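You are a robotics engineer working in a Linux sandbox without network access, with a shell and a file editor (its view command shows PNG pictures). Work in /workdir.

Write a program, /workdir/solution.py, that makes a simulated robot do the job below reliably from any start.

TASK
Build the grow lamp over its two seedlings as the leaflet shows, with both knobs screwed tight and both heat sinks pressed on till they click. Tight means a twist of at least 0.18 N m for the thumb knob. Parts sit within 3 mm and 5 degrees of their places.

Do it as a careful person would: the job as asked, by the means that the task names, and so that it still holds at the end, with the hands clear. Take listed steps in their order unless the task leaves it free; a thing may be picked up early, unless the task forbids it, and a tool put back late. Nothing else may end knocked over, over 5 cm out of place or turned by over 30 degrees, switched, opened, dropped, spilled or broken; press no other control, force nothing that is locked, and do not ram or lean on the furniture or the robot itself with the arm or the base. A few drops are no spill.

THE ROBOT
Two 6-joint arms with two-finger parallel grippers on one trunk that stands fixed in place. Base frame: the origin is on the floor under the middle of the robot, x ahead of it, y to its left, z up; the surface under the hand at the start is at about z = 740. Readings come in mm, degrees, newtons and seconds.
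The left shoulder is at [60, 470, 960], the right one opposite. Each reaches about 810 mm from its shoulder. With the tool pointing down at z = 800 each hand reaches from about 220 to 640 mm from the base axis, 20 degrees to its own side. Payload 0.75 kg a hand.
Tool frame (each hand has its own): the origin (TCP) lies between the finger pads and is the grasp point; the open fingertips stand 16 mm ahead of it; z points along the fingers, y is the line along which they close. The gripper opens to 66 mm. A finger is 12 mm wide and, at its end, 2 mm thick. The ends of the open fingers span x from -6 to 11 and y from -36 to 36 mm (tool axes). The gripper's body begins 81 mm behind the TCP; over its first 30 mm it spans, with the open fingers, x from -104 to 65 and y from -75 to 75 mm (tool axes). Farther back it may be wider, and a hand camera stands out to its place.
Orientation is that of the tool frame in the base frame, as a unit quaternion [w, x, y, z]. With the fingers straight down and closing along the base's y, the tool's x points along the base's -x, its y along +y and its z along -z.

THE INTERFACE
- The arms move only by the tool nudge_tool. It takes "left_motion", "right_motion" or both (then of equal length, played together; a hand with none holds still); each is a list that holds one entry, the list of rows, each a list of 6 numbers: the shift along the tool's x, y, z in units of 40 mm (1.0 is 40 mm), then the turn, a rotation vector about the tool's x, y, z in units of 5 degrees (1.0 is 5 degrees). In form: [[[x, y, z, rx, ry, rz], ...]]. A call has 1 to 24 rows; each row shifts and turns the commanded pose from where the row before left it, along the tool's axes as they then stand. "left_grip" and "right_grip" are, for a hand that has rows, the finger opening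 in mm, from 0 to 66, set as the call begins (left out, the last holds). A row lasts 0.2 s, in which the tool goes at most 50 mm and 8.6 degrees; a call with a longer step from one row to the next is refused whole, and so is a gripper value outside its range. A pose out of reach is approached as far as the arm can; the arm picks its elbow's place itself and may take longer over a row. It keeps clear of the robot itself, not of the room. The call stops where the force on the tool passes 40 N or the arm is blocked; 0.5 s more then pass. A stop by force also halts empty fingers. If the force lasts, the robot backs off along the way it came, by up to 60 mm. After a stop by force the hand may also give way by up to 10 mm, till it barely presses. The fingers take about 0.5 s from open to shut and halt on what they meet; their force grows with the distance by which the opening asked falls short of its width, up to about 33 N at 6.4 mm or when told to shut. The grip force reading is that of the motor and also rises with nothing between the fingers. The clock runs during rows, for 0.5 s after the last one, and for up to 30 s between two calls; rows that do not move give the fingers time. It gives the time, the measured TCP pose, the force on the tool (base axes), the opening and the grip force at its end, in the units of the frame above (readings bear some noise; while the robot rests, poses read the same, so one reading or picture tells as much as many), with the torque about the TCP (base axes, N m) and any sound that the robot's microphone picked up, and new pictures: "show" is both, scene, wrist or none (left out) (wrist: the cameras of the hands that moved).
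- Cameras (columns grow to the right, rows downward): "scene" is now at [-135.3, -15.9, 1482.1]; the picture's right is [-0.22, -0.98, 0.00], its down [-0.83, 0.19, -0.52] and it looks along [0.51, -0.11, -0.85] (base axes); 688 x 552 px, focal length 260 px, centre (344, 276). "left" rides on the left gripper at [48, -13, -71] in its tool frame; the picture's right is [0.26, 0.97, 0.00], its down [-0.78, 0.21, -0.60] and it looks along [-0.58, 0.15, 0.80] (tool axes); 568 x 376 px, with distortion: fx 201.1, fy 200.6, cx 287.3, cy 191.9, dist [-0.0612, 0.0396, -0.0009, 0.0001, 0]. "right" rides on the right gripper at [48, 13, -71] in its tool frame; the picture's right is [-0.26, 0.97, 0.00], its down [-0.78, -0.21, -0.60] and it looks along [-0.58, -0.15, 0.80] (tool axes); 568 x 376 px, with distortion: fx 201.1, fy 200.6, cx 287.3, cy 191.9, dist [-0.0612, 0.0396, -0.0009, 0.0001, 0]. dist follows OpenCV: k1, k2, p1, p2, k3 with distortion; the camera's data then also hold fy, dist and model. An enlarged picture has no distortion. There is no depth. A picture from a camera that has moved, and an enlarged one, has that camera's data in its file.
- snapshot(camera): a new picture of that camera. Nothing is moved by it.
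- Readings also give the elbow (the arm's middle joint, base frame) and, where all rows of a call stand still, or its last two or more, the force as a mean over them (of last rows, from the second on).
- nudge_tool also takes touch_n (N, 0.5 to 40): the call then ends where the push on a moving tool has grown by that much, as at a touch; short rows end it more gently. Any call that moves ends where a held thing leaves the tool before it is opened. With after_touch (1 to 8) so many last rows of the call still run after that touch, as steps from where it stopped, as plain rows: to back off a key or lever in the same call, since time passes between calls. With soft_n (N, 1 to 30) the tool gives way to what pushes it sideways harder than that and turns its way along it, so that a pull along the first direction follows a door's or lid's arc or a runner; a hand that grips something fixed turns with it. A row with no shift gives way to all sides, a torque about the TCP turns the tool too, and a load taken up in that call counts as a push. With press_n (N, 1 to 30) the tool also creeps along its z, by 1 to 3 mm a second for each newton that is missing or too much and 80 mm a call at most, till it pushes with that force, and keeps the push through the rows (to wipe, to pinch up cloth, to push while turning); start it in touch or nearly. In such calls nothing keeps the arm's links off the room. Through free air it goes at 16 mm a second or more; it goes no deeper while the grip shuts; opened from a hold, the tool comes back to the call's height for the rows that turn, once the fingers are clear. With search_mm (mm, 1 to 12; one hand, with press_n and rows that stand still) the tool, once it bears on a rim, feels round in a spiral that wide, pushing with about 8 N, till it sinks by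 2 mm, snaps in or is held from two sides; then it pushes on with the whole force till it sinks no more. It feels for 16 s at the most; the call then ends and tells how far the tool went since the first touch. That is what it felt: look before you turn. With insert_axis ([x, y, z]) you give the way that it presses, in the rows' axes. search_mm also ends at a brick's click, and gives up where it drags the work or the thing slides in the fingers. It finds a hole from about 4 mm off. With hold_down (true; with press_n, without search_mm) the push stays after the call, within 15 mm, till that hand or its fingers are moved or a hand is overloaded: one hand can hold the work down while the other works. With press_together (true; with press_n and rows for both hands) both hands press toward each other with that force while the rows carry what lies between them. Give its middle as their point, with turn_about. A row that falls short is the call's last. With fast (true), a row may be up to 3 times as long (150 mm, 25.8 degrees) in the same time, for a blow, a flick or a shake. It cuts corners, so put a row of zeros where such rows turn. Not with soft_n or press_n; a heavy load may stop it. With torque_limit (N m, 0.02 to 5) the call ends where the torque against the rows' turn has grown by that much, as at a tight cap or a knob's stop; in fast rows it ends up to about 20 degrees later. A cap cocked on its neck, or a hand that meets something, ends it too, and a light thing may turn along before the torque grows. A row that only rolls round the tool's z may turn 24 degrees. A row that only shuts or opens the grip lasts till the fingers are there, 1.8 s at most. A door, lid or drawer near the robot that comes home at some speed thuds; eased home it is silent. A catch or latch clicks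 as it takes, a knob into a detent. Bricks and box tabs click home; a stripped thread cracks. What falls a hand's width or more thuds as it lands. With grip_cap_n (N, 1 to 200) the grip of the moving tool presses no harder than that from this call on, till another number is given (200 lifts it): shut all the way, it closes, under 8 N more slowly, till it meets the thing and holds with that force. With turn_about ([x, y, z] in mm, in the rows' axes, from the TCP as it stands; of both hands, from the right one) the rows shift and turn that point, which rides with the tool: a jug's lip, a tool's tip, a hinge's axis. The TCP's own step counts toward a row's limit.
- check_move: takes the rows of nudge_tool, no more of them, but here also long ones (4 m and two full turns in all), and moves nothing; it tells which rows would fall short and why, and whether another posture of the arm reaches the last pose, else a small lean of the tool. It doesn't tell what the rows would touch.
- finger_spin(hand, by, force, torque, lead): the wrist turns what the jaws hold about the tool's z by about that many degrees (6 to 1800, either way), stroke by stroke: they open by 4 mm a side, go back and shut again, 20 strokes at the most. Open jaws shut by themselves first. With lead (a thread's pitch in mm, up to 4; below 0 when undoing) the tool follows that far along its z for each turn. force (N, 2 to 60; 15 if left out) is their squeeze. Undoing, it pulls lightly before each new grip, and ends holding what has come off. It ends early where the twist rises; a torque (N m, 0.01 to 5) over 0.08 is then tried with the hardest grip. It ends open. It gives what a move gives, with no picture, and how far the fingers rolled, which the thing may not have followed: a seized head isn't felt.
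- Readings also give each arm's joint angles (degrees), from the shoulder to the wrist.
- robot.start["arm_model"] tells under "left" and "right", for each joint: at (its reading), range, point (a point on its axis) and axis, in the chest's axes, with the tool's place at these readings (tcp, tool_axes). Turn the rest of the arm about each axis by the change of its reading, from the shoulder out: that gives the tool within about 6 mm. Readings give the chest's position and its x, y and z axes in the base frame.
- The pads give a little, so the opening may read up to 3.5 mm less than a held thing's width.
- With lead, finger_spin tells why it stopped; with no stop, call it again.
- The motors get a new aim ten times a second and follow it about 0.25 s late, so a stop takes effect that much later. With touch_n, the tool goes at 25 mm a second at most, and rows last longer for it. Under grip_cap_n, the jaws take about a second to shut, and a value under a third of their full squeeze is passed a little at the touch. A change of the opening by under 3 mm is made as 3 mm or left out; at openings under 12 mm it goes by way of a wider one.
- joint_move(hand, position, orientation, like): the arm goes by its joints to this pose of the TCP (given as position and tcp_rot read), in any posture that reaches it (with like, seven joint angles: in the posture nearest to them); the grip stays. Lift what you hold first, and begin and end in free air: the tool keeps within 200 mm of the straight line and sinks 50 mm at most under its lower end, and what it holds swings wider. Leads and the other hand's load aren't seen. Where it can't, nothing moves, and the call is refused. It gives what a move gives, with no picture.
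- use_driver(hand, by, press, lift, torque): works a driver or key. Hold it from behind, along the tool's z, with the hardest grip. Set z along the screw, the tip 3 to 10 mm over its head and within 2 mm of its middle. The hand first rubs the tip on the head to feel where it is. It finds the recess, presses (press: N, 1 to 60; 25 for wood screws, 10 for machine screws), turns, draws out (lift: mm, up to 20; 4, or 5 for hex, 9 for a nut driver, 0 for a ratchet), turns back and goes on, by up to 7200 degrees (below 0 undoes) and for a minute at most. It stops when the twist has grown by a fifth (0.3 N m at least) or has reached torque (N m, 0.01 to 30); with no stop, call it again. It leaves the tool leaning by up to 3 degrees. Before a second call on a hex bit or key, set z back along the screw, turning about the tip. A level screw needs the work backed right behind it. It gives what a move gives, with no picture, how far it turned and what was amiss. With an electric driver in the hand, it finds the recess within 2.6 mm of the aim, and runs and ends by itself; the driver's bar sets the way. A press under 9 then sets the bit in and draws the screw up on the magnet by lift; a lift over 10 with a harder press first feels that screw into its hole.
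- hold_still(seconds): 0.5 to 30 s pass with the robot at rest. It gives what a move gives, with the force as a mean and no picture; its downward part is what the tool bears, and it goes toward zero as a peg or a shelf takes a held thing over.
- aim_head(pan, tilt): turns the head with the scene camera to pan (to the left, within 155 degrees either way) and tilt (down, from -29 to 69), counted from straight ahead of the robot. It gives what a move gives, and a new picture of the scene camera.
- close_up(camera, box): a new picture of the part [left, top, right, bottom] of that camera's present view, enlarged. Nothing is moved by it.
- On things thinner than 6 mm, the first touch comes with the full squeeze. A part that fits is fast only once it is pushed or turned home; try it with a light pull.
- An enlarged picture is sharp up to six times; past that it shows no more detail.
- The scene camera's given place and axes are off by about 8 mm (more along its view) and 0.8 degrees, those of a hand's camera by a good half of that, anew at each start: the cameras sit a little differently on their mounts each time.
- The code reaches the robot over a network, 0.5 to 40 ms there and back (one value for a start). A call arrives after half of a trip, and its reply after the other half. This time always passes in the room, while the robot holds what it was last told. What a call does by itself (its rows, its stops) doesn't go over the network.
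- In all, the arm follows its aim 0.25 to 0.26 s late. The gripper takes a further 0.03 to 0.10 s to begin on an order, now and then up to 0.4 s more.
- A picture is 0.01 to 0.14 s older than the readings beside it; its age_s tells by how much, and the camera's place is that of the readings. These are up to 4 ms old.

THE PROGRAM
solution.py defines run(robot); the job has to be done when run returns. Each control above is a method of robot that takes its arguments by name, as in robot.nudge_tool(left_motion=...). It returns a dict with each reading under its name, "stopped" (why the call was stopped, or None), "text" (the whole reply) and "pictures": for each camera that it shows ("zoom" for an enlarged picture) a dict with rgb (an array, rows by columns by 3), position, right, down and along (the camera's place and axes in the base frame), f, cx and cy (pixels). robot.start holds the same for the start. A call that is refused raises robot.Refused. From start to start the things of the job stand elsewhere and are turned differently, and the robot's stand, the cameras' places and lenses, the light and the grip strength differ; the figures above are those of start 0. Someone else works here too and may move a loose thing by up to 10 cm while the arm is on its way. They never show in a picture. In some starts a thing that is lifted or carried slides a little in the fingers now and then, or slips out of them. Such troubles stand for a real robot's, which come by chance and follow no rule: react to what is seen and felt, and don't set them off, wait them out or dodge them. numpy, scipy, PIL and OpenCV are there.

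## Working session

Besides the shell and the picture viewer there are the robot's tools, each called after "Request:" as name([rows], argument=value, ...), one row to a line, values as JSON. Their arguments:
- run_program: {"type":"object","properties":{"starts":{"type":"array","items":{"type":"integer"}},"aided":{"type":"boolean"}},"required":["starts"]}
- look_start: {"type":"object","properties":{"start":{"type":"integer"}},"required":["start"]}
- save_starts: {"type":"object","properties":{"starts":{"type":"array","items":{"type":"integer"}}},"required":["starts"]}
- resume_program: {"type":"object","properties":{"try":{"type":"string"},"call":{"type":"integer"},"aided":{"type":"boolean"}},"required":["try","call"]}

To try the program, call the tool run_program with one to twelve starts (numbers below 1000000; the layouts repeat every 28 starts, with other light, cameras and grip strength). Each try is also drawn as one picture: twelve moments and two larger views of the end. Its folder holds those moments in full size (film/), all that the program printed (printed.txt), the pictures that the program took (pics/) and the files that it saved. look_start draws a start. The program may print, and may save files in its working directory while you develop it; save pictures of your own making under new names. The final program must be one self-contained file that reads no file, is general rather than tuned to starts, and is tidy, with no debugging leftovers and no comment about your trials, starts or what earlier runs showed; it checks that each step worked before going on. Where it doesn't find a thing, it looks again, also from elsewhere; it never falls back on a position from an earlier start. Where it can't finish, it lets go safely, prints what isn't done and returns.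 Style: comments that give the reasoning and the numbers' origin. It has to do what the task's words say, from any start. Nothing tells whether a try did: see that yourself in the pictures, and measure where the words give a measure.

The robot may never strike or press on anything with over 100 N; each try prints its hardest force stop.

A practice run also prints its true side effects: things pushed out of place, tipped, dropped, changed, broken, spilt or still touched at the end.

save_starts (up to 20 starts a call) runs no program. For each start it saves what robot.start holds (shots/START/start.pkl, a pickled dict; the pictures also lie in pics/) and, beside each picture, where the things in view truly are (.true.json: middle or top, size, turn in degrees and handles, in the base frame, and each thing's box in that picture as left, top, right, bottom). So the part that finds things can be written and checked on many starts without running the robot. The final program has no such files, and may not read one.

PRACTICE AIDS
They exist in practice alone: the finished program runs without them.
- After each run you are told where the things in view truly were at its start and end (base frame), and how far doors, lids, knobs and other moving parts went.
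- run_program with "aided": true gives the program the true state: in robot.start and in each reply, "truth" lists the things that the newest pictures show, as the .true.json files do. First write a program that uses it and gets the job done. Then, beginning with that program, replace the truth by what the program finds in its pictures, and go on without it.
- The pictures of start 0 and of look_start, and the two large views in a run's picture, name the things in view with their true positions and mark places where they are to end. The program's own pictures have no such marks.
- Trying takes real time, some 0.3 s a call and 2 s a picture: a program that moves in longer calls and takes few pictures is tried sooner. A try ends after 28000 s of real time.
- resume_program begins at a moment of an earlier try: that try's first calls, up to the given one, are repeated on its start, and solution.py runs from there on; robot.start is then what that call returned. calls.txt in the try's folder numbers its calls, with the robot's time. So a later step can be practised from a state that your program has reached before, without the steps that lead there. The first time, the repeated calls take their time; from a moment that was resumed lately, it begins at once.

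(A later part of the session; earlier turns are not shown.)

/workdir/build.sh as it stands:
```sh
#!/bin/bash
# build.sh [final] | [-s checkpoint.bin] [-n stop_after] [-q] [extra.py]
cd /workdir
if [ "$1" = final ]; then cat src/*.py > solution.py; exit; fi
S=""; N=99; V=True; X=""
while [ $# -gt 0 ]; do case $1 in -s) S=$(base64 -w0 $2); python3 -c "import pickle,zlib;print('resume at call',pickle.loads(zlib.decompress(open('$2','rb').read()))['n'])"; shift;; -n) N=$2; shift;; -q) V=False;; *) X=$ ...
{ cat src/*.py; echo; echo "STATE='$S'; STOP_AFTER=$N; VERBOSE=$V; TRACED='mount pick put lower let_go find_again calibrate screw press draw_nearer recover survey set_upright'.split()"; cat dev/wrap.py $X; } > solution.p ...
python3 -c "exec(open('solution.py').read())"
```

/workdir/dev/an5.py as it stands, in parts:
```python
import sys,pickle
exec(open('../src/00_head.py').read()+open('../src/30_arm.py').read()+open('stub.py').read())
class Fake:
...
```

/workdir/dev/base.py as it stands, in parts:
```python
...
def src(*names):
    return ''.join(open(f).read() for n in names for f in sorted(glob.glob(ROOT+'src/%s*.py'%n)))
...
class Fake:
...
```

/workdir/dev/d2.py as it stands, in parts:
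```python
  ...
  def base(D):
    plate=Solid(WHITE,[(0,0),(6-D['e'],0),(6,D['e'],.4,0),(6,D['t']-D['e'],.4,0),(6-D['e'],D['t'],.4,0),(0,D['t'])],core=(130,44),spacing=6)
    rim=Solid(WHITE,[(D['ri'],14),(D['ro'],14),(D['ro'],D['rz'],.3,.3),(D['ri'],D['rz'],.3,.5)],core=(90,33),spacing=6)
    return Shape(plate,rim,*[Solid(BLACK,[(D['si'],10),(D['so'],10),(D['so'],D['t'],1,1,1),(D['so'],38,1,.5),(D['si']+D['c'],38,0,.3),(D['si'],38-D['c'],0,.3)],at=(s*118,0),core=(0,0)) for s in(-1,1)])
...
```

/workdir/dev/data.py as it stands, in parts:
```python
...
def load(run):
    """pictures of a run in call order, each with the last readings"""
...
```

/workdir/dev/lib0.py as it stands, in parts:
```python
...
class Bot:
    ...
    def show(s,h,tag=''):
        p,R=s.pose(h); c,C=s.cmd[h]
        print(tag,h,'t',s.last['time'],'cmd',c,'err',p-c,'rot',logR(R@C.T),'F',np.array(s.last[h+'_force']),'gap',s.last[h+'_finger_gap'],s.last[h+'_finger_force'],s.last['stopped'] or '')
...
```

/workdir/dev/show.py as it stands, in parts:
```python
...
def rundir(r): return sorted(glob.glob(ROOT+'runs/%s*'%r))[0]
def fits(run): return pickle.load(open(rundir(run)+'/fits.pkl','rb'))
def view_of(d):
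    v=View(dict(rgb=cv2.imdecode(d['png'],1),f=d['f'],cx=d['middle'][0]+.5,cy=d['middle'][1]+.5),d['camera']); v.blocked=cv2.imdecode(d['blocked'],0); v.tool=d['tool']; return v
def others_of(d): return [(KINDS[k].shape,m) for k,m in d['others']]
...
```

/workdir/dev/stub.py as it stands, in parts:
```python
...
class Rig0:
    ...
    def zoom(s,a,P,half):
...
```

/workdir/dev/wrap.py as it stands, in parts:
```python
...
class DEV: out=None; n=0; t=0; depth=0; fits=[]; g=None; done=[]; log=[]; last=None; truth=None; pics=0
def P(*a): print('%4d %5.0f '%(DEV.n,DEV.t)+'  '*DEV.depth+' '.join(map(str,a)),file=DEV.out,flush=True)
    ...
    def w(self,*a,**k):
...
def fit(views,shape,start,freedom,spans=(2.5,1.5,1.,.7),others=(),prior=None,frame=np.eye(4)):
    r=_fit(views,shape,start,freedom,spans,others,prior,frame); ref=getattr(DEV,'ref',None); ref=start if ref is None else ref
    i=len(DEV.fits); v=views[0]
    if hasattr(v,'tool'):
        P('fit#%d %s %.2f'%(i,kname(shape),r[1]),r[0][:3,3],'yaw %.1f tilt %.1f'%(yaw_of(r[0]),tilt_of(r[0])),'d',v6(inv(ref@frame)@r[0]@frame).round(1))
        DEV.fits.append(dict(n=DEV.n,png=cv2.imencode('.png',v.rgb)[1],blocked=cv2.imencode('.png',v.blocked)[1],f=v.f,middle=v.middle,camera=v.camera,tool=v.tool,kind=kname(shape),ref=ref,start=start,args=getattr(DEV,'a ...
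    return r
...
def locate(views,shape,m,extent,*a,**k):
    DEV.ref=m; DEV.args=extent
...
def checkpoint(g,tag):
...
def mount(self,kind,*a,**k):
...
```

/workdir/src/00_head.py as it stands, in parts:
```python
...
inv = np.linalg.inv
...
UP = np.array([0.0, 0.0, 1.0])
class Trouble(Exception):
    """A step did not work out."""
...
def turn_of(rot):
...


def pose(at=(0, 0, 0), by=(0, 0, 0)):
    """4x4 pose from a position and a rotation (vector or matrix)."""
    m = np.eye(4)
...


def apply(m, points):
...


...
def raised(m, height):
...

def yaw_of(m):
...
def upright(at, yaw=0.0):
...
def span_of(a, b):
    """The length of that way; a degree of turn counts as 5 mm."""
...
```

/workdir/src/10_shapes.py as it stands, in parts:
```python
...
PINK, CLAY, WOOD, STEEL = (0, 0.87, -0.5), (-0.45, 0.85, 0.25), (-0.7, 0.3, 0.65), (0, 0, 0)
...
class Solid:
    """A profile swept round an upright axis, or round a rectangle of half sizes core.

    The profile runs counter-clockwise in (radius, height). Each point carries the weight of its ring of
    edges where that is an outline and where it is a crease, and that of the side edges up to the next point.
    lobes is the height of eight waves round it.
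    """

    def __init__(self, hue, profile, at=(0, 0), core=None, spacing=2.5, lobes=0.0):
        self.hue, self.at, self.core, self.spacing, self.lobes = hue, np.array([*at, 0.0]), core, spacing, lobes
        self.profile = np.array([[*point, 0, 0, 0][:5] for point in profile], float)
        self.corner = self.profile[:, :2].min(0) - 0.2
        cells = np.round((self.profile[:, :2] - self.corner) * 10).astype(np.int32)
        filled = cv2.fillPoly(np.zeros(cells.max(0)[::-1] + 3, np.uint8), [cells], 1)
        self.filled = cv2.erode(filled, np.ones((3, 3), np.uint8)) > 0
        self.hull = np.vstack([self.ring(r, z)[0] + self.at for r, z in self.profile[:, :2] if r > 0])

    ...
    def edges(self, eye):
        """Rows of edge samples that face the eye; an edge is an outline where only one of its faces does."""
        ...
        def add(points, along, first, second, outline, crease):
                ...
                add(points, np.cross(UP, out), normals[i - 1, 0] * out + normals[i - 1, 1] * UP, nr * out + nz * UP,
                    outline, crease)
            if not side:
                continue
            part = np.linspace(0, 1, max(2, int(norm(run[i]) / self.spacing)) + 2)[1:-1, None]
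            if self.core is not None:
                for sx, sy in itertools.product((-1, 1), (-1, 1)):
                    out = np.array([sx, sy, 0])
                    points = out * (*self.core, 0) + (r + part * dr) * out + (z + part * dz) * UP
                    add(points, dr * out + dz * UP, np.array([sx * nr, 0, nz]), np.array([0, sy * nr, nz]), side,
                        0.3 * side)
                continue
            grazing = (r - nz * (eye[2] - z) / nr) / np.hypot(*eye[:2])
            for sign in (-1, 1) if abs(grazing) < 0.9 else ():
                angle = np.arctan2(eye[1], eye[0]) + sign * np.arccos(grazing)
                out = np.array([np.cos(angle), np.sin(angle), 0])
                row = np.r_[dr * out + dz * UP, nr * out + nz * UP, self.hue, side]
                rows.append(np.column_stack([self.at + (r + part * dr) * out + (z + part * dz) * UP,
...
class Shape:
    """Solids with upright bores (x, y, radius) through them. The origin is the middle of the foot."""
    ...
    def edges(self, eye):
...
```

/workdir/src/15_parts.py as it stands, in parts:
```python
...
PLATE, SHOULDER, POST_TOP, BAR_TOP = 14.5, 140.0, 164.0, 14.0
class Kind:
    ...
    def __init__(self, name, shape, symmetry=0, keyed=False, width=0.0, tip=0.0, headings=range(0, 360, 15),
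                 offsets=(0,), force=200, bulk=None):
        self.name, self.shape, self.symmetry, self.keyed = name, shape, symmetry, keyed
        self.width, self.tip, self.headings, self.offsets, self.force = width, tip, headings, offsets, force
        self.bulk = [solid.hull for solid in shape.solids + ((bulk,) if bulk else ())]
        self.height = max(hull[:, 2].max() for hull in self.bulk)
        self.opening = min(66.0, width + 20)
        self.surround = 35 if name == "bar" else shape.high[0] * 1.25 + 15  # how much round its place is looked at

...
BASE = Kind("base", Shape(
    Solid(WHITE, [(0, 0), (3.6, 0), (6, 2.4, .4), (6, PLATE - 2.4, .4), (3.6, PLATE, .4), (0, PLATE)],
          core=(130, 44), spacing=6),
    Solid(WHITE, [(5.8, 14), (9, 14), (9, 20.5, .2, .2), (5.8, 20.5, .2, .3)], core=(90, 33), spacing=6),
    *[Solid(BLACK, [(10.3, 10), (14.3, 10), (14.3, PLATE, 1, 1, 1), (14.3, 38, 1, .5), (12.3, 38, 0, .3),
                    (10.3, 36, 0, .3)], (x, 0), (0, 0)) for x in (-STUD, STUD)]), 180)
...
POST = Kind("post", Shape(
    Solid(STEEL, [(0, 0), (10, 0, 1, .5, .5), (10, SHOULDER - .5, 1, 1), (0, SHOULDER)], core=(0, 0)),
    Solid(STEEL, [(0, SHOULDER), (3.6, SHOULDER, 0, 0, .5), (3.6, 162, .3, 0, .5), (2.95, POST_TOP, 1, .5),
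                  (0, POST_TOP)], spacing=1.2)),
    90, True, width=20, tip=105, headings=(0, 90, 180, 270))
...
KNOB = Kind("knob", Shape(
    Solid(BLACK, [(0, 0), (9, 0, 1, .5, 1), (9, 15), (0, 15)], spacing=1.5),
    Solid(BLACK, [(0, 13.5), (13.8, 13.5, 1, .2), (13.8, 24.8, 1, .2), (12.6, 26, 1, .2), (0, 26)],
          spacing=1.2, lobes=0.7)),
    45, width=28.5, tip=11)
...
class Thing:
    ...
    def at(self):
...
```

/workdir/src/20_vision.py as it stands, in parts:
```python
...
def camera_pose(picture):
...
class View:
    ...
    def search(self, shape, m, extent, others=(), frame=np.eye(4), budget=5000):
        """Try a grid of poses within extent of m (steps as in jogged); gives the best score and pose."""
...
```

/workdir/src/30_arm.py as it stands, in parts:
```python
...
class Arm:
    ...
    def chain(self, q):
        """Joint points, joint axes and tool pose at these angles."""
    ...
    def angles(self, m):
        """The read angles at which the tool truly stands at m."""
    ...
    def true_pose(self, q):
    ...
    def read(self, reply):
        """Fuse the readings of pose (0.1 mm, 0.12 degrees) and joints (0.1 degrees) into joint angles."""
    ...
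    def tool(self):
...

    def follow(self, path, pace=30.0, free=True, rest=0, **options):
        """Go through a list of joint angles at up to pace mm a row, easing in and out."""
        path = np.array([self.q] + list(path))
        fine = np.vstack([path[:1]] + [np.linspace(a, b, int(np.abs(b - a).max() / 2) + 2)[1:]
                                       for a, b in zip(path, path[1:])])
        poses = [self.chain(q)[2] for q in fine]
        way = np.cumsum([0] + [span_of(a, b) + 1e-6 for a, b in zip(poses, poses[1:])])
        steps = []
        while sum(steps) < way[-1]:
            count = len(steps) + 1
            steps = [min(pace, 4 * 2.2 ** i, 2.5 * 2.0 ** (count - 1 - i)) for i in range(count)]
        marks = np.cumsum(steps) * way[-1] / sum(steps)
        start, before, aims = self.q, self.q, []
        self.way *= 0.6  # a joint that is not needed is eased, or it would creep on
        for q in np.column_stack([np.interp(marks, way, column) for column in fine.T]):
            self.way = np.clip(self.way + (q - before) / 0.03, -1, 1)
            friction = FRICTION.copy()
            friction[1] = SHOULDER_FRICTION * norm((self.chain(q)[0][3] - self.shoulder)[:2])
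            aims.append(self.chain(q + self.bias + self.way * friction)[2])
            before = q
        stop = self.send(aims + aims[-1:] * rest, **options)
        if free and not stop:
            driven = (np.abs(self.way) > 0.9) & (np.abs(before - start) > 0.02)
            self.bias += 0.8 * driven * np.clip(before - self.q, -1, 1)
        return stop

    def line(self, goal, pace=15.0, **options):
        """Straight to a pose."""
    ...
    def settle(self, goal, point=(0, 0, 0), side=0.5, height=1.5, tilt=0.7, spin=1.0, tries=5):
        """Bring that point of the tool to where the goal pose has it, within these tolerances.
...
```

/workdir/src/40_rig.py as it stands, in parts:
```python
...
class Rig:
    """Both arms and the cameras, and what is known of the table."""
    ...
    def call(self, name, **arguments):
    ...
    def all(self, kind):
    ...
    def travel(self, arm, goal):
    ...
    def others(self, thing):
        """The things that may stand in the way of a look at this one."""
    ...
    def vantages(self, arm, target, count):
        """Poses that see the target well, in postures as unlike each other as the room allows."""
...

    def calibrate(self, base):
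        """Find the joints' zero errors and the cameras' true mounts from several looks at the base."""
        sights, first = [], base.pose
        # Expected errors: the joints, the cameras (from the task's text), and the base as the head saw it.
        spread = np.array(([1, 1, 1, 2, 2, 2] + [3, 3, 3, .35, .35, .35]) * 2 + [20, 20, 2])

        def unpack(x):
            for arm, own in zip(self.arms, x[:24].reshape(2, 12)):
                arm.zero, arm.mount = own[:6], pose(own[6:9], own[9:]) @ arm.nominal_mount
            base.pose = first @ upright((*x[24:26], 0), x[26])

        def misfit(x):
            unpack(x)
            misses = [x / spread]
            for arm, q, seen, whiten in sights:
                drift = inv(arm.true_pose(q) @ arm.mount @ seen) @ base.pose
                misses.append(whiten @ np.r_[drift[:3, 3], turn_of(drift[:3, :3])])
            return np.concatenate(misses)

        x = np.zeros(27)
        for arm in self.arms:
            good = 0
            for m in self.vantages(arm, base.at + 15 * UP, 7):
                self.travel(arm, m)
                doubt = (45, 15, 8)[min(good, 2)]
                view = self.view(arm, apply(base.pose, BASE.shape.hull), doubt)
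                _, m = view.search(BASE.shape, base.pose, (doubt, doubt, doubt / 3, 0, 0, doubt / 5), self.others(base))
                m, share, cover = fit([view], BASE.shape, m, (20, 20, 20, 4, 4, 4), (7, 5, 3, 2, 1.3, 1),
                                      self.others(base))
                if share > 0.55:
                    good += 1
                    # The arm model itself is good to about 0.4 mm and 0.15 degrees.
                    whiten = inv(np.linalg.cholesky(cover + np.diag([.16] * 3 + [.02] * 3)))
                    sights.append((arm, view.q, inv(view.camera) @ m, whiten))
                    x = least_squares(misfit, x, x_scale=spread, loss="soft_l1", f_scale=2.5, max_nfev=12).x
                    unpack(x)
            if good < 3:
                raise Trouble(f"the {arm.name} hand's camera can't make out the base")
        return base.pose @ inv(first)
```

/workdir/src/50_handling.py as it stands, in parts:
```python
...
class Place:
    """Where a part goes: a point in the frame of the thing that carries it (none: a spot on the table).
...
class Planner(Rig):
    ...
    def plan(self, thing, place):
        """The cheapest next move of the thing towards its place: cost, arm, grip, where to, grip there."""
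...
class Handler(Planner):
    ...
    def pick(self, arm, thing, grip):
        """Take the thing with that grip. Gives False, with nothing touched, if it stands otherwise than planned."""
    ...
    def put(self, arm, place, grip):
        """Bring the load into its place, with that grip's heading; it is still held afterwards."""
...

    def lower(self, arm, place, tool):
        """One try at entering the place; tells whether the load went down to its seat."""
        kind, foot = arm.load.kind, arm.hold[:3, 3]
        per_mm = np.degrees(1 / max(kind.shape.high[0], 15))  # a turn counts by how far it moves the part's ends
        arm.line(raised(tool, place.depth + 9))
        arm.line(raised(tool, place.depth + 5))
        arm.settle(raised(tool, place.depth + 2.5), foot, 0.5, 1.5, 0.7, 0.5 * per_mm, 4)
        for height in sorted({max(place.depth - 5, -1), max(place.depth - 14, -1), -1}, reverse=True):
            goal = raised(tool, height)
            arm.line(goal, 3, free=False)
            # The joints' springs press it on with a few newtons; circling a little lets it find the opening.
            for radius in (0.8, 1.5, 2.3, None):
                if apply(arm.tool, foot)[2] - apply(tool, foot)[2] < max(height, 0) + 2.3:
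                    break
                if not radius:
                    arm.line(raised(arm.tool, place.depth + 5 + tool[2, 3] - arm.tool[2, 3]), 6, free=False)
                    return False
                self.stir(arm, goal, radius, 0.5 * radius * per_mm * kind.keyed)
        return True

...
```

View /workdir/pics/a.png

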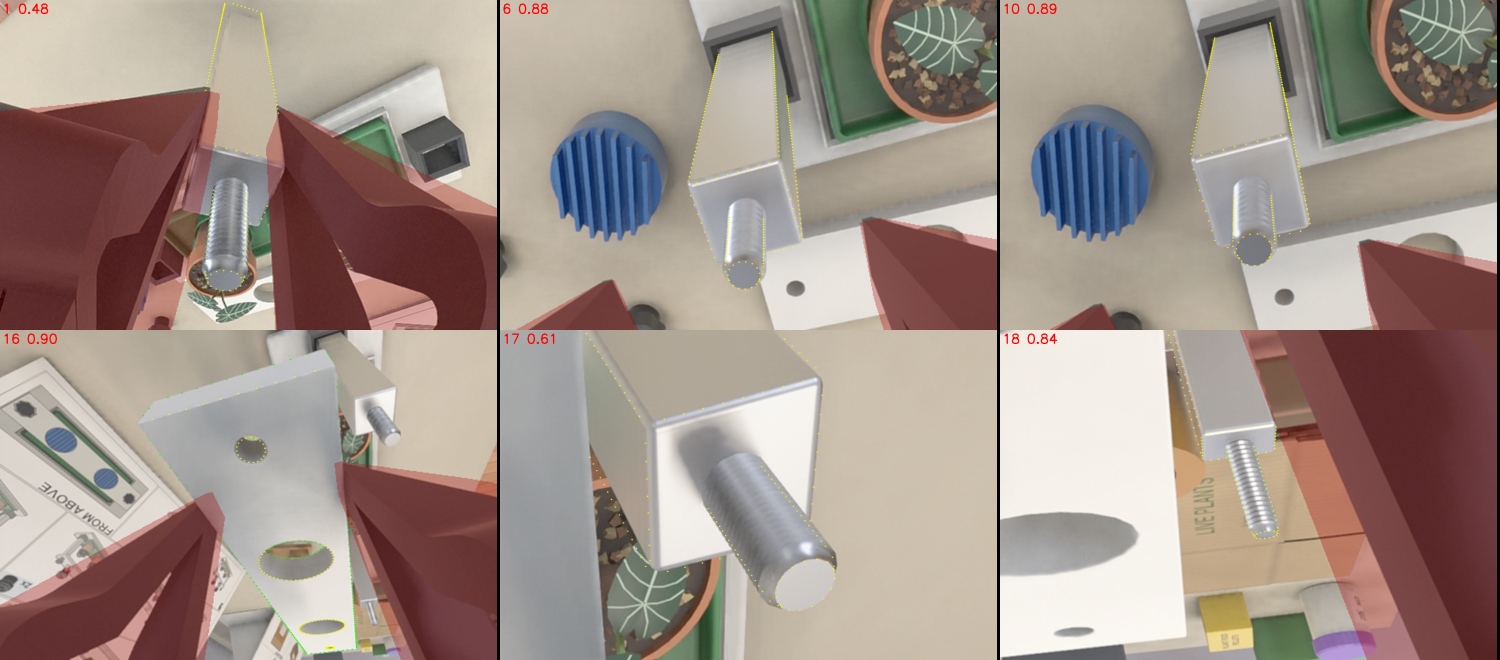

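```bash
cd /workdir && python3 - <<'E'
p='src/10_shapes.py'; s=open(p).read()
s=s.replace("""    lobes is the height of eight waves round it.
""","""    lobes is the height of eight waves round it; bevel is how much its rounded corners lack.
""")
s=s.replace("spacing=2.5, lobes=0.0):\n        self.hue, self.at, self.core, self.spacing, self.lobes = hue, np.array([*at, 0.0]), core, spacing, lobes\n",
"spacing=2.5, lobes=0.0, bevel=0.0):\n        self.hue, self.at, self.core = hue, np.array([*at, 0.0]), core\n        self.spacing, self.lobes, self.bevel = spacing, lobes, bevel\n")
s=s.replace("points = out * (*self.core, 0) + (r + part * dr) * out + (z + part * dz) * UP\n                    add(","points = out * (*self.core, 0) + (r + part * dr - self.bevel) * out + (z + part * dz) * UP\n                    add(")
open(p,'w').write(s)
E
cat > dev/t1.py <<'E'
exec(open('/workdir/dev/show.py').read().split("if __name__")[0])
np.set_printoptions(precision=2,suppress=True,linewidth=200)
F=fits('013'); ims=[]
def mk(D):
    r=D['r']; h=D['h']; S=D['S']; T=D['T']
    return Shape(Solid(STEEL, [(0, 0), (h-r,0),(h-.3*r, .3*r, 1, .5),(h, r, 0,0, .5), (h, S-r), (h-.3*r,S-.3*r,1,.5),(h-r,S), (0, S)], core=(0, 0),bevel=0),
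    Solid(STEEL, [(0, S), (D['a'], S, 0, 0, .5), (D['a'], T-D['c'], .3, 0, .5), (D['b'], T, 1, .5),(0, T)], spacing=1.2))
def mk2(r):
    h=10;S=140
    return Shape(Solid(STEEL, [(0, 0), (h-.3*r, .3*r, 1, .5),(h, r, 0,0, .5), (h, S-r), (h-.3*r,S-.3*r,1,.5),(h-r,S), (0, S)], core=(0, 0),bevel=.3*r),POST.shape.solids[1])
for r in (0,.8,1.2,1.6):
    S=POST.shape if r==0 else mk2(r); o='r=%.1f '%r
    for i in (0,11,2,3,6,7,10,14,17,18,1,4,8,12):
        d=F[i]; v=view_of(d)
        m,s,c=locate([v],S,d['ref'],d['args'],d['freedom'],others_of(d),frame=d['frame'])
        o+=' %d:%.1f/%.2f'%(i,m[2,3],s)
    print(o)
E
python3 dev/t1.py
```

```text
r=0.0  0:750.6/0.81 11:748.6/0.84 2:741.2/0.57 3:740.6/0.69 6:751.3/0.88 7:751.3/0.89 10:754.5/0.89 14:754.1/0.78 17:754.8/0.61 18:753.2/0.84 1:758.0/0.48 4:792.9/0.84 8:792.7/0.80 12:796.4/0.92
r=0.8  0:749.5/0.69 11:750.0/0.85 2:743.9/0.84 3:741.2/0.75 6:753.0/0.91 7:752.8/0.92 10:755.3/0.93 14:755.6/0.82 17:755.1/0.63 18:754.2/0.82 1:758.5/0.63 4:794.1/0.83 8:790.2/0.71 12:795.4/0.85
r=1.2  0:749.7/0.74 11:750.6/0.81 2:744.7/0.78 3:741.1/0.74 6:753.1/0.87 7:752.5/0.86 10:755.3/0.83 14:756.5/0.84 17:754.2/0.53 18:754.2/0.69 1:758.9/0.87 4:793.8/0.79 8:792.9/0.85 12:795.6/0.81
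r=1.6  0:750.1/0.70 11:749.7/0.76 2:744.0/0.78 3:741.7/0.78 6:753.7/0.89 7:751.3/0.79 10:755.7/0.84 14:753.9/0.67 17:756.3/0.74 18:754.1/0.69 1:757.3/0.65 4:793.4/0.76 8:792.8/0.73 12:796.5/0.81
```

```bash
cd /workdir && python3 - <<'E'
p='src/15_parts.py'; s=open(p).read()
s=s.replace("""    Solid(STEEL, [(0, 0), (10, 0, 1, .5, .5), (10, SHOULDER - .5, 1, 1), (0, SHOULDER)], core=(0, 0)),
""","""    Solid(STEEL, [(0, 0), (9.7, .3, 1, .5), (10, 1, 0, 0, .5), (10, SHOULDER - 1), (9.7, SHOULDER - .3, 1, .5),
                  (9, SHOULDER), (0, SHOULDER)], core=(0, 0), bevel=0.28),
""")
open(p,'w').write(s)
E
ls runs/011_start0/pics | head -50 | tr '\n' ' '
cat > dev/t3.py <<'E'
exec(open('/workdir/dev/show.py').read().split("if __name__")[0]); exec(src('40'))
np.set_printoptions(precision=2,suppress=True,linewidth=200)
g=Rig(Fake(0)); F=fits('011'); S=[]
J={int(f.split('/')[-1][:3]):json.load(open(f)) for f in glob.glob(rundir('011')+'/pics/*zoom.json')}
keys=sorted(J)[3:]
for i in range(14):
    d=F[i]; a=g.arms[i//7]; p=J[keys[i]]; p=p.get('camera',p)
    q=a.solve(camera_pose(p)@inv(a.nominal_mount)); m,sh,cov=d['result']
    S.append((a,q,inv(d['camera'])@m,cov))
pickle.dump([(a.name,q,s,c) for a,q,s,c in S],open('/tmp/S.pkl','wb'))
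first=upright((445,-40,740),-90)
def solve(centre=None,floor=(.16,.02),sag=0,fix=False):
    spread=np.array(([1,1,1,2,2,2]+[3,3,3,.35,.35,.35])*2+([20,20,2] if not fix else [.4,.4,.3])+[sag+1e-6]*3)
    def misfit(x):
        for arm,own in zip(g.arms,x[:24].reshape(2,12)): arm.zero,arm.mount=own[:6],pose(own[6:9],own[9:])@arm.nominal_mount
        B=first@upright((*x[24:26],0),x[26]); M=[x/spread]
        for a,q,seen,cov in S:
            pts,ax,m=a.chain(q); w=np.cross(ax,m[:3,3]-100*m[:3,2]-pts)[:,2]
            dq=np.array([0,x[27]*(-w[1]-550)/550,x[28]*(-w[2]-300)/300,0,x[29]*-w[4]/100,0])
            drift=inv(a.true_pose(q+dq)@a.mount@seen)@B
            M.append(inv(np.linalg.cholesky(cov+np.diag([floor[0]]*3+[floor[1]]*3)))@np.r_[drift[:3,3],turn_of(drift[:3,:3])])
        if centre: M.append((x[[7,19]]-centre)/.3)
        return np.concatenate(M)
    r=least_squares(misfit,np.zeros(30),x_scale=spread,loss='soft_l1',f_scale=2.5); x=r.x; sd=np.sqrt(np.diag(inv(r.jac.T@r.jac)))
    print('cost %.1f'%(2*r.cost),'base',x[24:27],'sag',x[27:],sd[24:]); print('  R',x[:12]); print('  L',x[12:24]); return r,sd
r,sd=solve(); print('  sd',sd[:12]); print(r.fun[30:].reshape(14,6).round(1))
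solve((1.7,2.4)); solve(sag=1); solve((1.7,2.4),sag=1); solve((1.7,2.4),sag=1,fix=True)
E
python3 dev/t3.py
```

```text
000_left.json 000_left.png 000_right.json 000_right.png 000_scene.json 000_scene.png 004_scene.json 004_scene.png 005_zoom.json 005_zoom.png 006_zoom.json 006_zoom.png 007_zoom.json 007_zoom.png 009_zoom.json 009_zoom.png 012_zoom.json 012_zoom.png 014_zoom.json 014_zoom.png 017_zoom.json 017_zoom.png 019_zoom.json 019_zoom.png 022_zoom.json 022_zoom.png 024_zoom.json 024_zoom.png 029_zoom.json 029_zoom.png 032_zoom.json 032_zoom.png 034_zoom.json 034_zoom.png 037_zoom.json 037_zoom.png 039_zoom.json 039_zoom.png 042_zoom.json 042_zoom.png 044_zoom.json 044_zoom.png 048_zoom.json 048_zoom.png 058_zoom.json 058_zoom.png 059_zoom.json 059_zoom.png 093_zoom.json 093_zoom.png cost 186.6 base [ 2.98  4.27 -0.11] sag [-0.  0.  0.] [0.65 0.69 0.18 0.   0.   0.  ]
  R [-1.15  0.12 -0.25  1.63  0.32 -0.46  3.96  1.66  2.18 -0.1   0.57 -0.01]
  L [-0.26  0.65 -0.81  0.42 -0.33 -2.62 -2.87 -0.66 -3.19 -0.39  0.08  0.07]
  sd [0.08 0.1  0.11 0.06 0.08 0.39 0.4  0.39 0.63 0.11 0.1  0.34]
[[ 0.3  0.9 -0.7  0.1  0.1 -0.2]
 [ 0.4  0.1  0.7  1.  -0.7  0.7]
 [ 0.7 -0.   1.1 -0.4  0.5  0.2]
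 [ 0.2  0.1 -0.9  1.  -0.9 -0.1]
 [-0.6 -1.2  1.7 -0.7 -0.6 -1. ]
 [ 0.6  0.3 -1.7 -0.8 -0.1  0.6]
 [-1.8 -0.6  1.2  1.2  0.9  0.5]
 [-8.9 -0.3  2.1 -0.5 -5.  -2. ]
 [-3.4 -1.8 -0.4 -0.1 -5.9  2.8]
 [ 0.8 -0.4  0.  -0.1  0.3 -0.6]
 [ 4.   1.4 -1.1 -0.5  0.4 -0.7]
 [ 2.   3.8 -0.4  2.4  1.3 -0.2]
 [-0.5 -0.4 -1.9 -1.8 -0.2  0.6]
 [ 1.5 -1.1 -0.1  2.6 -1.4  0. ]]
cost 212.1 base [ 2.85  4.54 -0.34] sag [-0.  0.  0.] [0.68 0.7  0.17 0.   0.   0.  ]
  R [-1.16  0.09 -0.24  1.62  0.29 -0.26  3.87  1.75  2.4  -0.04  0.59 -0.01]
  L [-0.26  0.53 -0.68  0.39 -0.38 -2.85 -3.04  1.1  -2.38 -0.02  0.1   0.03]
cost 184.4 base [ 2.97  5.09 -0.1 ] sag [-0.22  0.12  0.08] [0.66 0.92 0.18 0.18 0.79 0.18]
  R [-1.21  0.16 -0.37  1.64  0.33 -0.53  3.92  1.54  2.36 -0.14  0.56 -0.02]
  L [-0.32  0.73 -0.97  0.42 -0.31 -2.67 -2.84 -0.64 -3.14 -0.39  0.09  0.07]
cost 209.6 base [ 2.8   5.4  -0.34] sag [-0.21  0.28  0.1 ] [0.69 0.91 0.17 0.18 0.78 0.18]
  R [-1.22  0.15 -0.37  1.62  0.3  -0.33  3.79  1.7   2.57 -0.08  0.58 -0.01]
  L [-0.33  0.6  -0.85  0.39 -0.36 -2.91 -3.01  1.12 -2.33 -0.01  0.11  0.03]
cost 245.1 base [ 0.61  1.02 -0.15] sag [ 0.12  0.53 -0.18] [0.41 0.56 0.15 0.16 0.79 0.17]
  R [-0.75  0.07 -0.14  1.6   0.3  -0.04  3.91  1.85  2.01  0.02  0.59 -0.01]
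  L [-0.1   0.47 -0.37  0.39 -0.28 -2.46 -2.67  1.08 -4.71 -0.11 -0.01  0.03]
```

```bash
cd /workdir && python3 dev/show.py 011 7 8 10 11
```

```text
(no output)
```

View /workdir/pics/a.png

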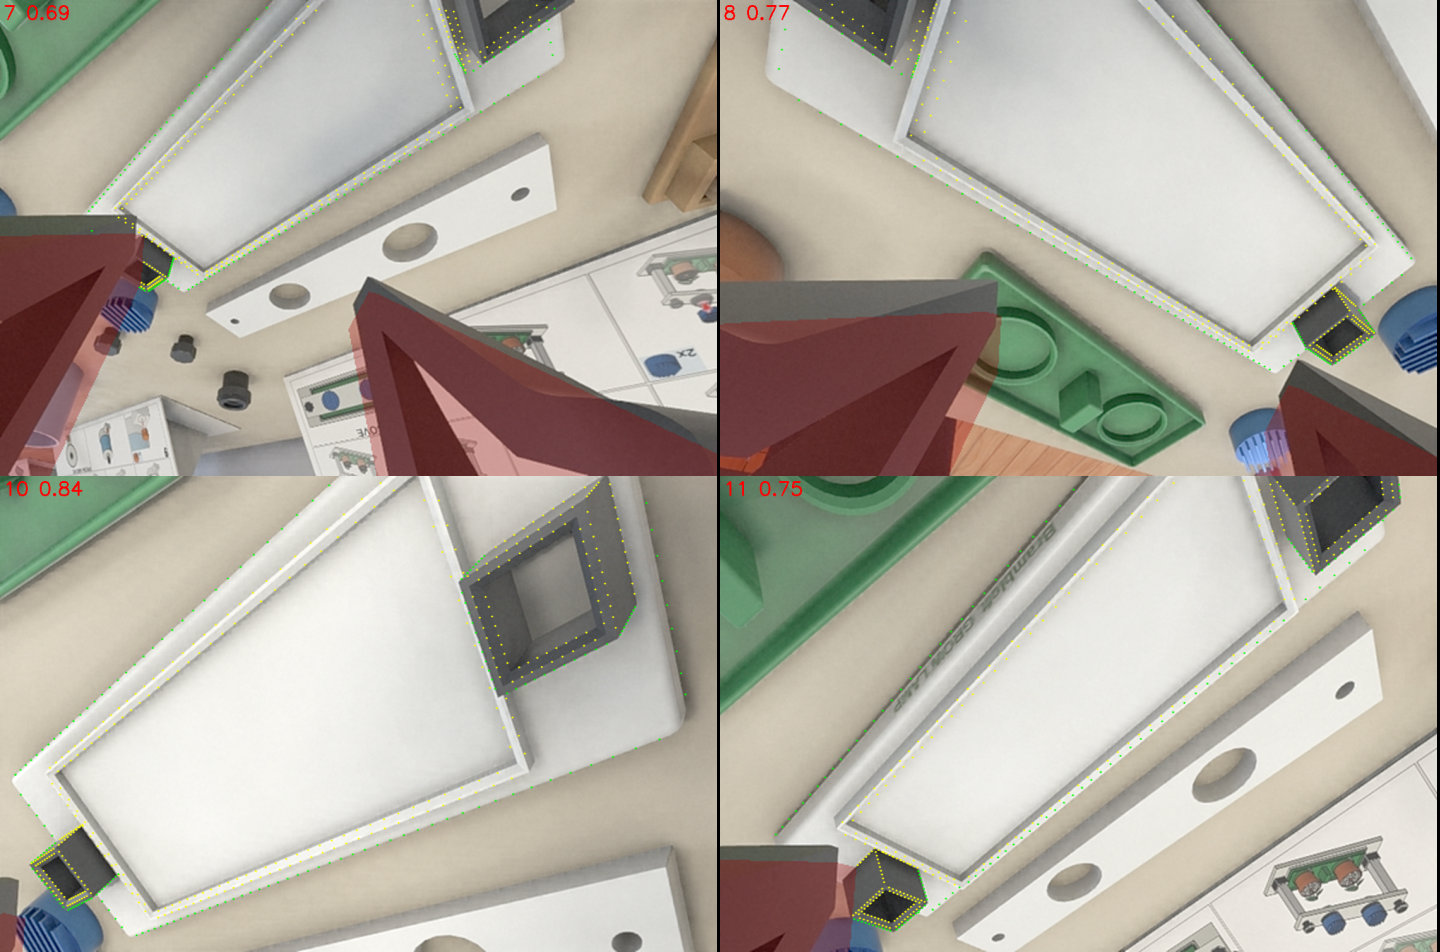

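```bash
cd /workdir && cat >> dev/t3.py <<'E'
print('---- refit')
for it in range(2):
    r,sd=solve(); x=r.x; B=first@upright((*x[24:26],0),x[26])
    for i in range(14):
        d=F[i]; a,q,_,_=S[i]; v=view_of(d); v.camera=a.true_pose(q)@a.mount
        m,sh,cov=fit([v],BASE.shape,B,(8,8,8,2,2,2),(4,3,2,1.3,1,1),others_of(d)); print('%.2f>%.2f'%(d['result'][1],sh),end=' ')
        S[i]=(a,q,inv(v.camera)@m,cov)
    print()
r,sd=solve(); print(r.fun[30:].reshape(14,6).round(1)); solve((1.7,2.4)); solve(sag=1); solve(sag=1,fix=True)
E
python3 dev/t3.py | sed -n '/refit/,$p'
```

```text
---- refit
cost 186.6 base [ 2.98  4.27 -0.11] sag [-0.  0.  0.] [0.65 0.69 0.18 0.   0.   0.  ]
  R [-1.15  0.12 -0.25  1.63  0.32 -0.46  3.96  1.66  2.18 -0.1   0.57 -0.01]
  L [-0.26  0.65 -0.81  0.42 -0.33 -2.62 -2.87 -0.66 -3.19 -0.39  0.08  0.07]
0.73>0.73 0.84>0.83 0.88>0.88 0.92>0.92 0.83>0.83 0.72>0.71 0.66>0.66 0.69>0.84 0.77>0.74 0.80>0.80 0.84>0.84 0.75>0.75 0.76>0.75 0.79>0.79 
cost 62.1 base [ 1.79  3.31 -0.2 ] sag [-0.  0. -0.] [0.6  0.65 0.18 0.   0.   0.  ]
  R [-1.    0.1  -0.24  1.62  0.29 -0.25  3.88  1.83  2.37 -0.03  0.59 -0.01]
  L [-0.21  0.46 -0.49  0.45 -0.42 -2.62 -3.82  0.45 -2.62 -0.24  0.22  0.07]
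0.73>0.73 0.84>0.83 0.88>0.88 0.92>0.92 0.83>0.83 0.72>0.72 0.66>0.66 0.69>0.84 0.77>0.87 0.80>0.80 0.84>0.84 0.75>0.75 0.76>0.75 0.79>0.79 
cost 54.5 base [ 1.47  3.14 -0.26] sag [ 0.  0. -0.] [0.58 0.64 0.18 0.   0.   0.  ]
  R [-0.97  0.09 -0.23  1.62  0.28 -0.17  3.83  1.9   2.47  0.    0.59 -0.01]
  L [-0.18  0.39 -0.4   0.42 -0.45 -2.65 -3.98  1.17 -2.39 -0.12  0.24  0.07]
[[ 0.3  0.8 -0.7 -0.2 -0.1 -0.2]
 [ 0.4  0.5  0.7  1.3 -0.7  0.6]
 [ 0.6 -0.1  1.1 -0.2  0.1 -0. ]
 [ 0.1  0.1 -0.8  0.6 -0.7 -0.4]
 [-0.8 -1.3  1.5 -0.2 -0.9 -1.3]
 [ 0.4  0.5 -1.8 -0.5 -0.5  0.7]
 [-1.8 -0.5  1.   1.1  0.5  0.5]
 [ 0.3 -0.6  0.   0.5  0.7  0.1]
 [-0.1 -0.1 -0.2  0.2  1.2  0.4]
 [-0.6  0.3  0.1  0.5  0.4 -0.5]
 [ 0.6  0.9  0.2  0.9  0.1 -0.3]
 [-0.1  0.6 -0.6  0.8  0.4  0. ]
 [-0.7 -0.1  0.1 -1.6 -0.2  0.5]
 [ 1.1 -0.9  0.7  2.4 -0.2  0.1]]
cost 60.8 base [ 1.48  3.39 -0.35] sag [-0.  0.  0.] [0.59 0.64 0.16 0.   0.   0.  ]
  R [-0.99  0.07 -0.23  1.62  0.27 -0.1   3.8   1.8   2.59 -0.01  0.6  -0.01]
  L [-0.19  0.38 -0.4   0.41 -0.45 -2.77 -4.04  1.88 -2.22  0.04  0.25  0.03]
cost 53.9 base [ 1.46  3.04 -0.26] sag [ 0.02  0.54 -0.09] [0.58 0.87 0.18 0.16 0.75 0.18]
  R [-0.96  0.09 -0.23  1.61  0.28 -0.15  3.8   1.9   2.37  0.01  0.59 -0.  ]
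  L [-0.17  0.39 -0.41  0.42 -0.43 -2.64 -3.99  1.18 -2.46 -0.12  0.23  0.07]
cost 67.6 base [ 0.46  0.54 -0.14] sag [ 0.22  0.64 -0.26] [0.37 0.43 0.16 0.15 0.76 0.17]
  R [-0.7   0.05 -0.08  1.6   0.29 -0.02  3.92  2.07  1.96  0.08  0.59 -0.  ]
  L [-0.05  0.36 -0.19  0.43 -0.37 -2.37 -3.77  0.93 -4.01 -0.2   0.15  0.07]
```

```bash
cd /workdir && python3 - <<'E'
p='src/40_rig.py'; s=open(p).read()
i=s.index("    def calibrate(self")
s=s[:i]+'''    def calibrate(self, base):
        """Find the joints' zero errors and the cameras' true mounts from several looks at the base."""
        sights, first = {}, base.pose
        # Expected errors: the joints, the cameras (from the task's text), and the base as the head saw it.
        spread = np.array(([1, 1, 1, 2, 2, 2] + [3, 3, 3, .35, .35, .35]) * 2 + [20, 20, 2])
        x = np.zeros(27)

        def misfit(trial):
            for arm, own in zip(self.arms, trial[:24].reshape(2, 12)):
                arm.zero, arm.mount = own[:6], pose(own[6:9], own[9:]) @ arm.nominal_mount
            base.pose = first @ upright((*trial[24:26], 0), trial[26])
            misses = [trial / spread]
            for (arm, view), (_, seen, whiten) in sights.items():
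                drift = inv(arm.true_pose(view.q) @ arm.mount @ seen) @ base.pose
                misses.append(whiten @ np.r_[drift[:3, 3], turn_of(drift[:3, :3])])
            return np.concatenate(misses)

        def measure(arm, view, doubt):
            view.camera = arm.true_pose(view.q) @ arm.mount
            _, m = view.search(BASE.shape, base.pose, np.array((1, 1, .4, 0, 0, .2)) * doubt, self.others(base))
            m, share, cover = fit([view], BASE.shape, m, (20, 20, 20, 4, 4, 4), (7, 5, 3, 2, 1.3, 1)[2 * (doubt < 5):],
                                  self.others(base))
            if share > max(0.55, sights.get((arm, view), [0])[0] - 0.02):
                # The arm model itself is good to about 0.4 mm and 0.15 degrees.
                whiten = inv(np.linalg.cholesky(cover + np.diag([.16] * 3 + [.02] * 3)))
                sights[arm, view] = share, inv(view.camera) @ m, whiten
                x[:] = least_squares(misfit, x, x_scale=spread, loss="soft_l1", f_scale=2, max_nfev=12).x
                misfit(x)

        for arm in self.arms:
            views = []
            for m in self.vantages(arm, base.at + 15 * UP, 7):
                self.travel(arm, m)
                doubt = (45, 15, 8)[min(sum(seer is arm for seer, _ in sights), 2)]
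                views.append(self.view(arm, apply(base.pose, BASE.shape.hull), doubt))
                measure(arm, views[-1], doubt)
            # The first views were matched from a poor guess and may have caught on wrong edges.
            for view in views + views:
                measure(arm, view, 3)
            if sum(seer is arm for seer, _ in sights) < 4:
                raise Trouble(f"the {arm.name} hand's camera can't make out the base")
        return base.pose @ inv(first)
'''
open(p,'w').write(s)

p='src/50_handling.py'; s=open(p).read()
i=s.index("    def lower(self")
s=s[:i]+'''    def line_up(self, arm, tool, depth):
        """Bring the load just over the mouth of its place, from above, so that the joints are already sliding."""
        arm.line(raised(tool, depth + 10))
        arm.line(raised(tool, depth + 6))
        arm.settle(raised(tool, depth + 3), arm.hold[:3, 3], 0.5, 2, 0.7, 0.5 * arm.load.kind.per_mm, 4)

    def lower(self, arm, place, tool):
        """One try at entering the place; tells whether the load went down to its seat."""
        self.line_up(arm, tool, place.depth)
        if not place.carrier:
            arm.line(raised(tool, -2), 3, free=False)
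            return True

        def height():
            return arm.load.at[2] - (tool @ arm.hold)[2, 3]

        before = place.depth
        for level in sorted({max(place.depth - 6, -1), max(place.depth - 15, -1), -1}, reverse=True):
            arm.line(raised(tool, level), 3, free=False)
            # The joints' springs press it on with a few newtons; circling a little lets it find the opening.
            for radius in (0.8, 1.5, 2.3, None):
                if height() < max(2.5, before - 0.4 * (min(before, place.depth) - level)):
                    break
                if not radius:
                    arm.line(raised(arm.tool, place.depth + 6 - height()), 6, free=False)
                    return False
                self.stir(arm, raised(tool, level), radius)
            before = height()
        return True

    def stir(self, arm, tool, radius):
        """Take the load once round a small level circle, twisting it to and fro, and back to the middle."""
        kind, middle = arm.load.kind, pose(apply(tool, arm.hold[:3, 3]))
        twist = 0.5 * radius * kind.per_mm * kind.keyed
        path = [middle @ upright((radius * np.cos(a), radius * np.sin(a), 0), twist * np.sin(2.5 * a)) @ inv(middle) @ tool
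                for a in np.linspace(0, 2.4 * np.pi, 20)]
        arm.follow([arm.angles(m) for m in [tool, *path, tool]], None, free=False)
'''
open(p,'w').write(s)

p='src/15_parts.py'; s=open(p).read()
s=s.replace("        self.surround =","        self.per_mm = np.degrees(1 / max(shape.high[0], 25))  # the turn that moves its ends by 1 mm\n        self.surround =")
open(p,'w').write(s)

p='src/30_arm.py'; s=open(p).read()
i=s.index("    def follow(self"); j=s.index("        start, before, aims =")
s=s[:i]+'''    def paced(self, path, pace):
        """The way through these joint angles cut into rows of up to pace mm, easing in and out."""
        path = np.array([self.q] + list(path))
        fine = np.vstack([path[:1]] + [np.linspace(a, b, int(np.abs(b - a).max() / 2) + 2)[1:]
                                       for a, b in zip(path, path[1:])])
        poses = [self.chain(q)[2] for q in fine]
        way = np.cumsum([0] + [span_of(a, b) + 1e-6 for a, b in zip(poses, poses[1:])])
        steps = []
        while sum(steps) < way[-1]:
            count = len(steps) + 1
            steps = [min(pace, 4 * 2.2 ** i, 2.5 * 2.0 ** (count - 1 - i)) for i in range(count)]
        marks = np.cumsum(steps) * way[-1] / sum(steps)
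        return np.column_stack([np.interp(marks, way, column) for column in fine.T])

    def follow(self, path, pace=30.0, free=True, rest=0, **options):
        """Go through a list of joint angles (with no pace, one a row). In free air the sag is learnt."""
'''+s[j:]
s=s.replace("        for q in np.column_stack([np.interp(marks, way, column) for column in fine.T]):\n            self.way","        for q in self.paced(path, pace) if pace else path:\n            self.way")
open(p,'w').write(s)
E
cat > dev/x_knob.py <<'E'
def report(a,tag):
    r=DEV.last; P(tag,'tool',a.tool[:3,3],'yaw %.1f'%yaw_of(a.tool),'gap',a.gap,'F',r[a.name+'_force'],'T',r[a.name+'_torque'])
def said(r): P('TEXT',[l for l in r['text'].split('\n') if not re.match(r'(left|right|chest|head|time)',l)])
def experiment(g):
    posts=sorted([t for t in g.all(POST)],key=lambda t:t.at[1]); post=posts[0]
    place=Place(post,(0,0,SHOULDER+BAR_TOP),10); a=g.arms[0]
    for _ in range(3):
        (c,a,grip,target,end),k=min(((g.plan(t,place),t) for t in g.all(KNOB)),key=lambda o:o[0][0])
        if g.pick(a,k,grip): break
    def lower(arm,place,tool):
        g.line_up(arm,tool,place.depth); DEV.tool=tool
        for h in (8,5,2):
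            arm.line(raised(tool,h),2,free=False); P('foot over bar',arm.load.at[2]-place.pose[2,3])
        return True
    g.lower=lower; g.put(a,target,end); del g.lower
    checkpoint(g,'k'); v=g.view(a,apply(k.pose,KNOB.shape.hull),15)
    a.load=None
    for i in range(6):
        r=g.call('finger_spin',hand=a.name,by=540,force=20,torque=0.25,lead=1.5); said(r); report(a,'spin')
        v=g.view(a,apply(k.pose,KNOB.shape.hull),15)
        if 'twist' in r['text'] and i>1: break
E
./build.sh -s runs/013_start0/cp_6.bin dev/x_knob.py
```

```text
resume at call 312
```

Request:
resume_program(try="013_start0", call=312, aided=true)

```text
start 0: the program ran to its end; ended at 486 s after 12 calls; force stops 0; side effects: gl knob0 is still touched; picture: runs/014_start0/film.png
truly, at the start (base frame, mm): lamp base middle [445.0, -40.0, 759.0], turned -90.0 degrees; pot saucer middle [315.0, -71.0, 757.0], turned -102.0 degrees; lamp bar middle [556.0, -50.0, 747.0], turned -91.0 degrees; square post middle [537.0, 171.0, 832.0], turned -104.0 degrees; seedling pot middle [309.0, 104.0, 780.0], turned 62.0 degrees; lamp shade middle [663.0, -270.0, 762.0], turned -71.0 degrees; light module middle [365.0, 189.0, 749.0], turned 5.0 degrees; square post middle [601.0, 154.0, 832.0], turned -104.0 degrees; seedling pot middle [457.0, 178.0, 780.0], turned -167.0 degrees; lamp shade middle [366.0, -366.0, 762.0], turned 135.0 degrees; light module middle [293.0, -300.0, 749.0], turned 141.0 degrees; thumb knob middle [497.0, -312.0, 753.0], turned 81.0 degrees; heat sink middle [475.0, -232.0, 755.0], turned -110.0 degrees; thumb knob middle [558.0, -252.0, 753.0], turned 113.0 degrees; heat sink middle [340.0, -228.0, 755.0], turned 150.0 degrees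; post holder middle [569.0, 163.0, 754.0], turned -104.0 degrees
truly, at the end (base frame, mm): lamp base middle [445.0, -40.0, 759.0], turned -90.0 degrees; pot saucer middle [445.0, -39.0, 771.0], turned -90.0 degrees; lamp bar middle [446.0, -44.0, 883.0], turned -90.0 degrees; square post middle [442.0, -198.0, 779.0], turned 165.0 degrees; seedling pot middle [446.0, -92.0, 798.0], turned 45.0 degrees; lamp shade middle [663.0, -270.0, 762.0], turned -71.0 degrees; light module middle [365.0, 189.0, 749.0], turned 5.0 degrees; square post middle [445.0, 75.0, 836.0], turned -180.0 degrees; seedling pot middle [445.0, 13.0, 798.0], turned -149.0 degrees; lamp shade middle [366.0, -366.0, 762.0], turned 135.0 degrees; light module middle [293.0, -300.0, 749.0], turned 141.0 degrees; thumb knob middle [435.0, -184.0, 946.0], turned -150.0 degrees; heat sink middle [478.0, -235.0, 755.0], turned -104.0 degrees; thumb knob middle [558.0, -252.0, 753.0], turned 113.0 degrees; heat sink middle [340.0, -228.0, 755.0], turned 150.0 degrees; brown carton back bottom flap middle [331.0, 565.0, 750.0], turned to 0.0 degrees (shut 90.0, open 0.0)
truly, parts that move: brown carton back bottom flap turns from 90 (shut) to 0 (open) degrees: 0 at the start, 0 to 0 on the way, 0 at the end; brown carton right bottom flap turns from 90 (shut) to 0 (open) degrees: -0 at the start, -0 to -0 on the way, -0 at the end
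FAILED Trouble('the post is not seen where it should be')
```

```bash
cd /workdir && cut -c1-330 $(ls -d runs/* | tail -1)/out.txt
```

```text
 312     0 plan knob[ 497 -312  740] place[ 449 -162  909] -> (2.09,R,(300,0,0),place[ 449 -162  909],(330,0,0))
 312     0 plan knob[ 558 -252  740] place[ 449 -162  909] -> (2.09,R,(270,0,0),place[ 449 -162  909],(330,0,0))
 312     0 pick R knob[ 497 -312  740] (300,0,0)
 314   471   fit#0 knob 0.83 [ 498.48 -315.53  740.2 ] yaw 58.6 tilt 0.2 d [ -3.3  -2.    0.2   0.2   0.1 -22.4]
 315   473   line z788.2 err [0.04 2.85 0.55] [ 0.2  -0.2   0.21] F [2.5, 1.3, 2.7] 48.9
 316   474   settle 1 err [-0.27  1.04 -0.56] [0.1  0.1  0.21]
 317   475   line z771.2 err [ 0.66 -0.46  1.22] [ 0.26  0.03 -0.13] F [2.9, 1.8, 3.5] 48.9
 318   476   settle 1 err [-0.23 -0.86  0.11] [ 0.15  0.27 -0.13]
 319   477   grip (0, 200, 4) 27.3 33.0
 320   479   line z797.1 err [-0.83 -0.18 -3.55] [-0.06  0.47 -0.05] F [-0.3, 0.4, -5.1] 27.3
 320   479 put R place[ 449 -162  909] (330,0,0)
 323   486   fit#1 knob 0.77 [ 438.87 -186.45  932.59] yaw -172.9 tilt 0.5 d [ 0.2 -0.1  0.3 -0.2  0.1  0. ]
 324   486   fit#2 post 0.18 [ 445.88 -162.05  754.72] yaw 179.8 tilt 0.2 d [ 3.5  0.6 -0.1  0.  -0.   0. ]
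 324   486   TROUBLE the post is not seen where it should be
 324   486 END the post is not seen where it should be
 324   486 cpu 2
```

```bash
cd /workdir && ls runs/014_start0/film; cat runs/014_start0/calls.txt | tail -14 | cut -c1-200; python3 dev/show.py 014 0 1 2
```

```text
00_223s.png
01_236s.png
02_265s.png
03_281s.png
04_296s.png
05_329s.png
06_347s.png
07_387s.png
08_408s.png
09_432s.png
10_479s.png
11_486s.png
311 465.2 s nudge_tool
312 465.2 s close_up
313 471.0 s nudge_tool
314 471.0 s close_up
315 472.6 s nudge_tool
316 473.5 s nudge_tool
317 474.8 s nudge_tool
318 475.8 s nudge_tool
319 477.3 s nudge_tool
320 478.8 s nudge_tool
321 484.4 s nudge_tool
322 485.5 s nudge_tool
323 485.5 s close_up
324 485.9 s close_up
```

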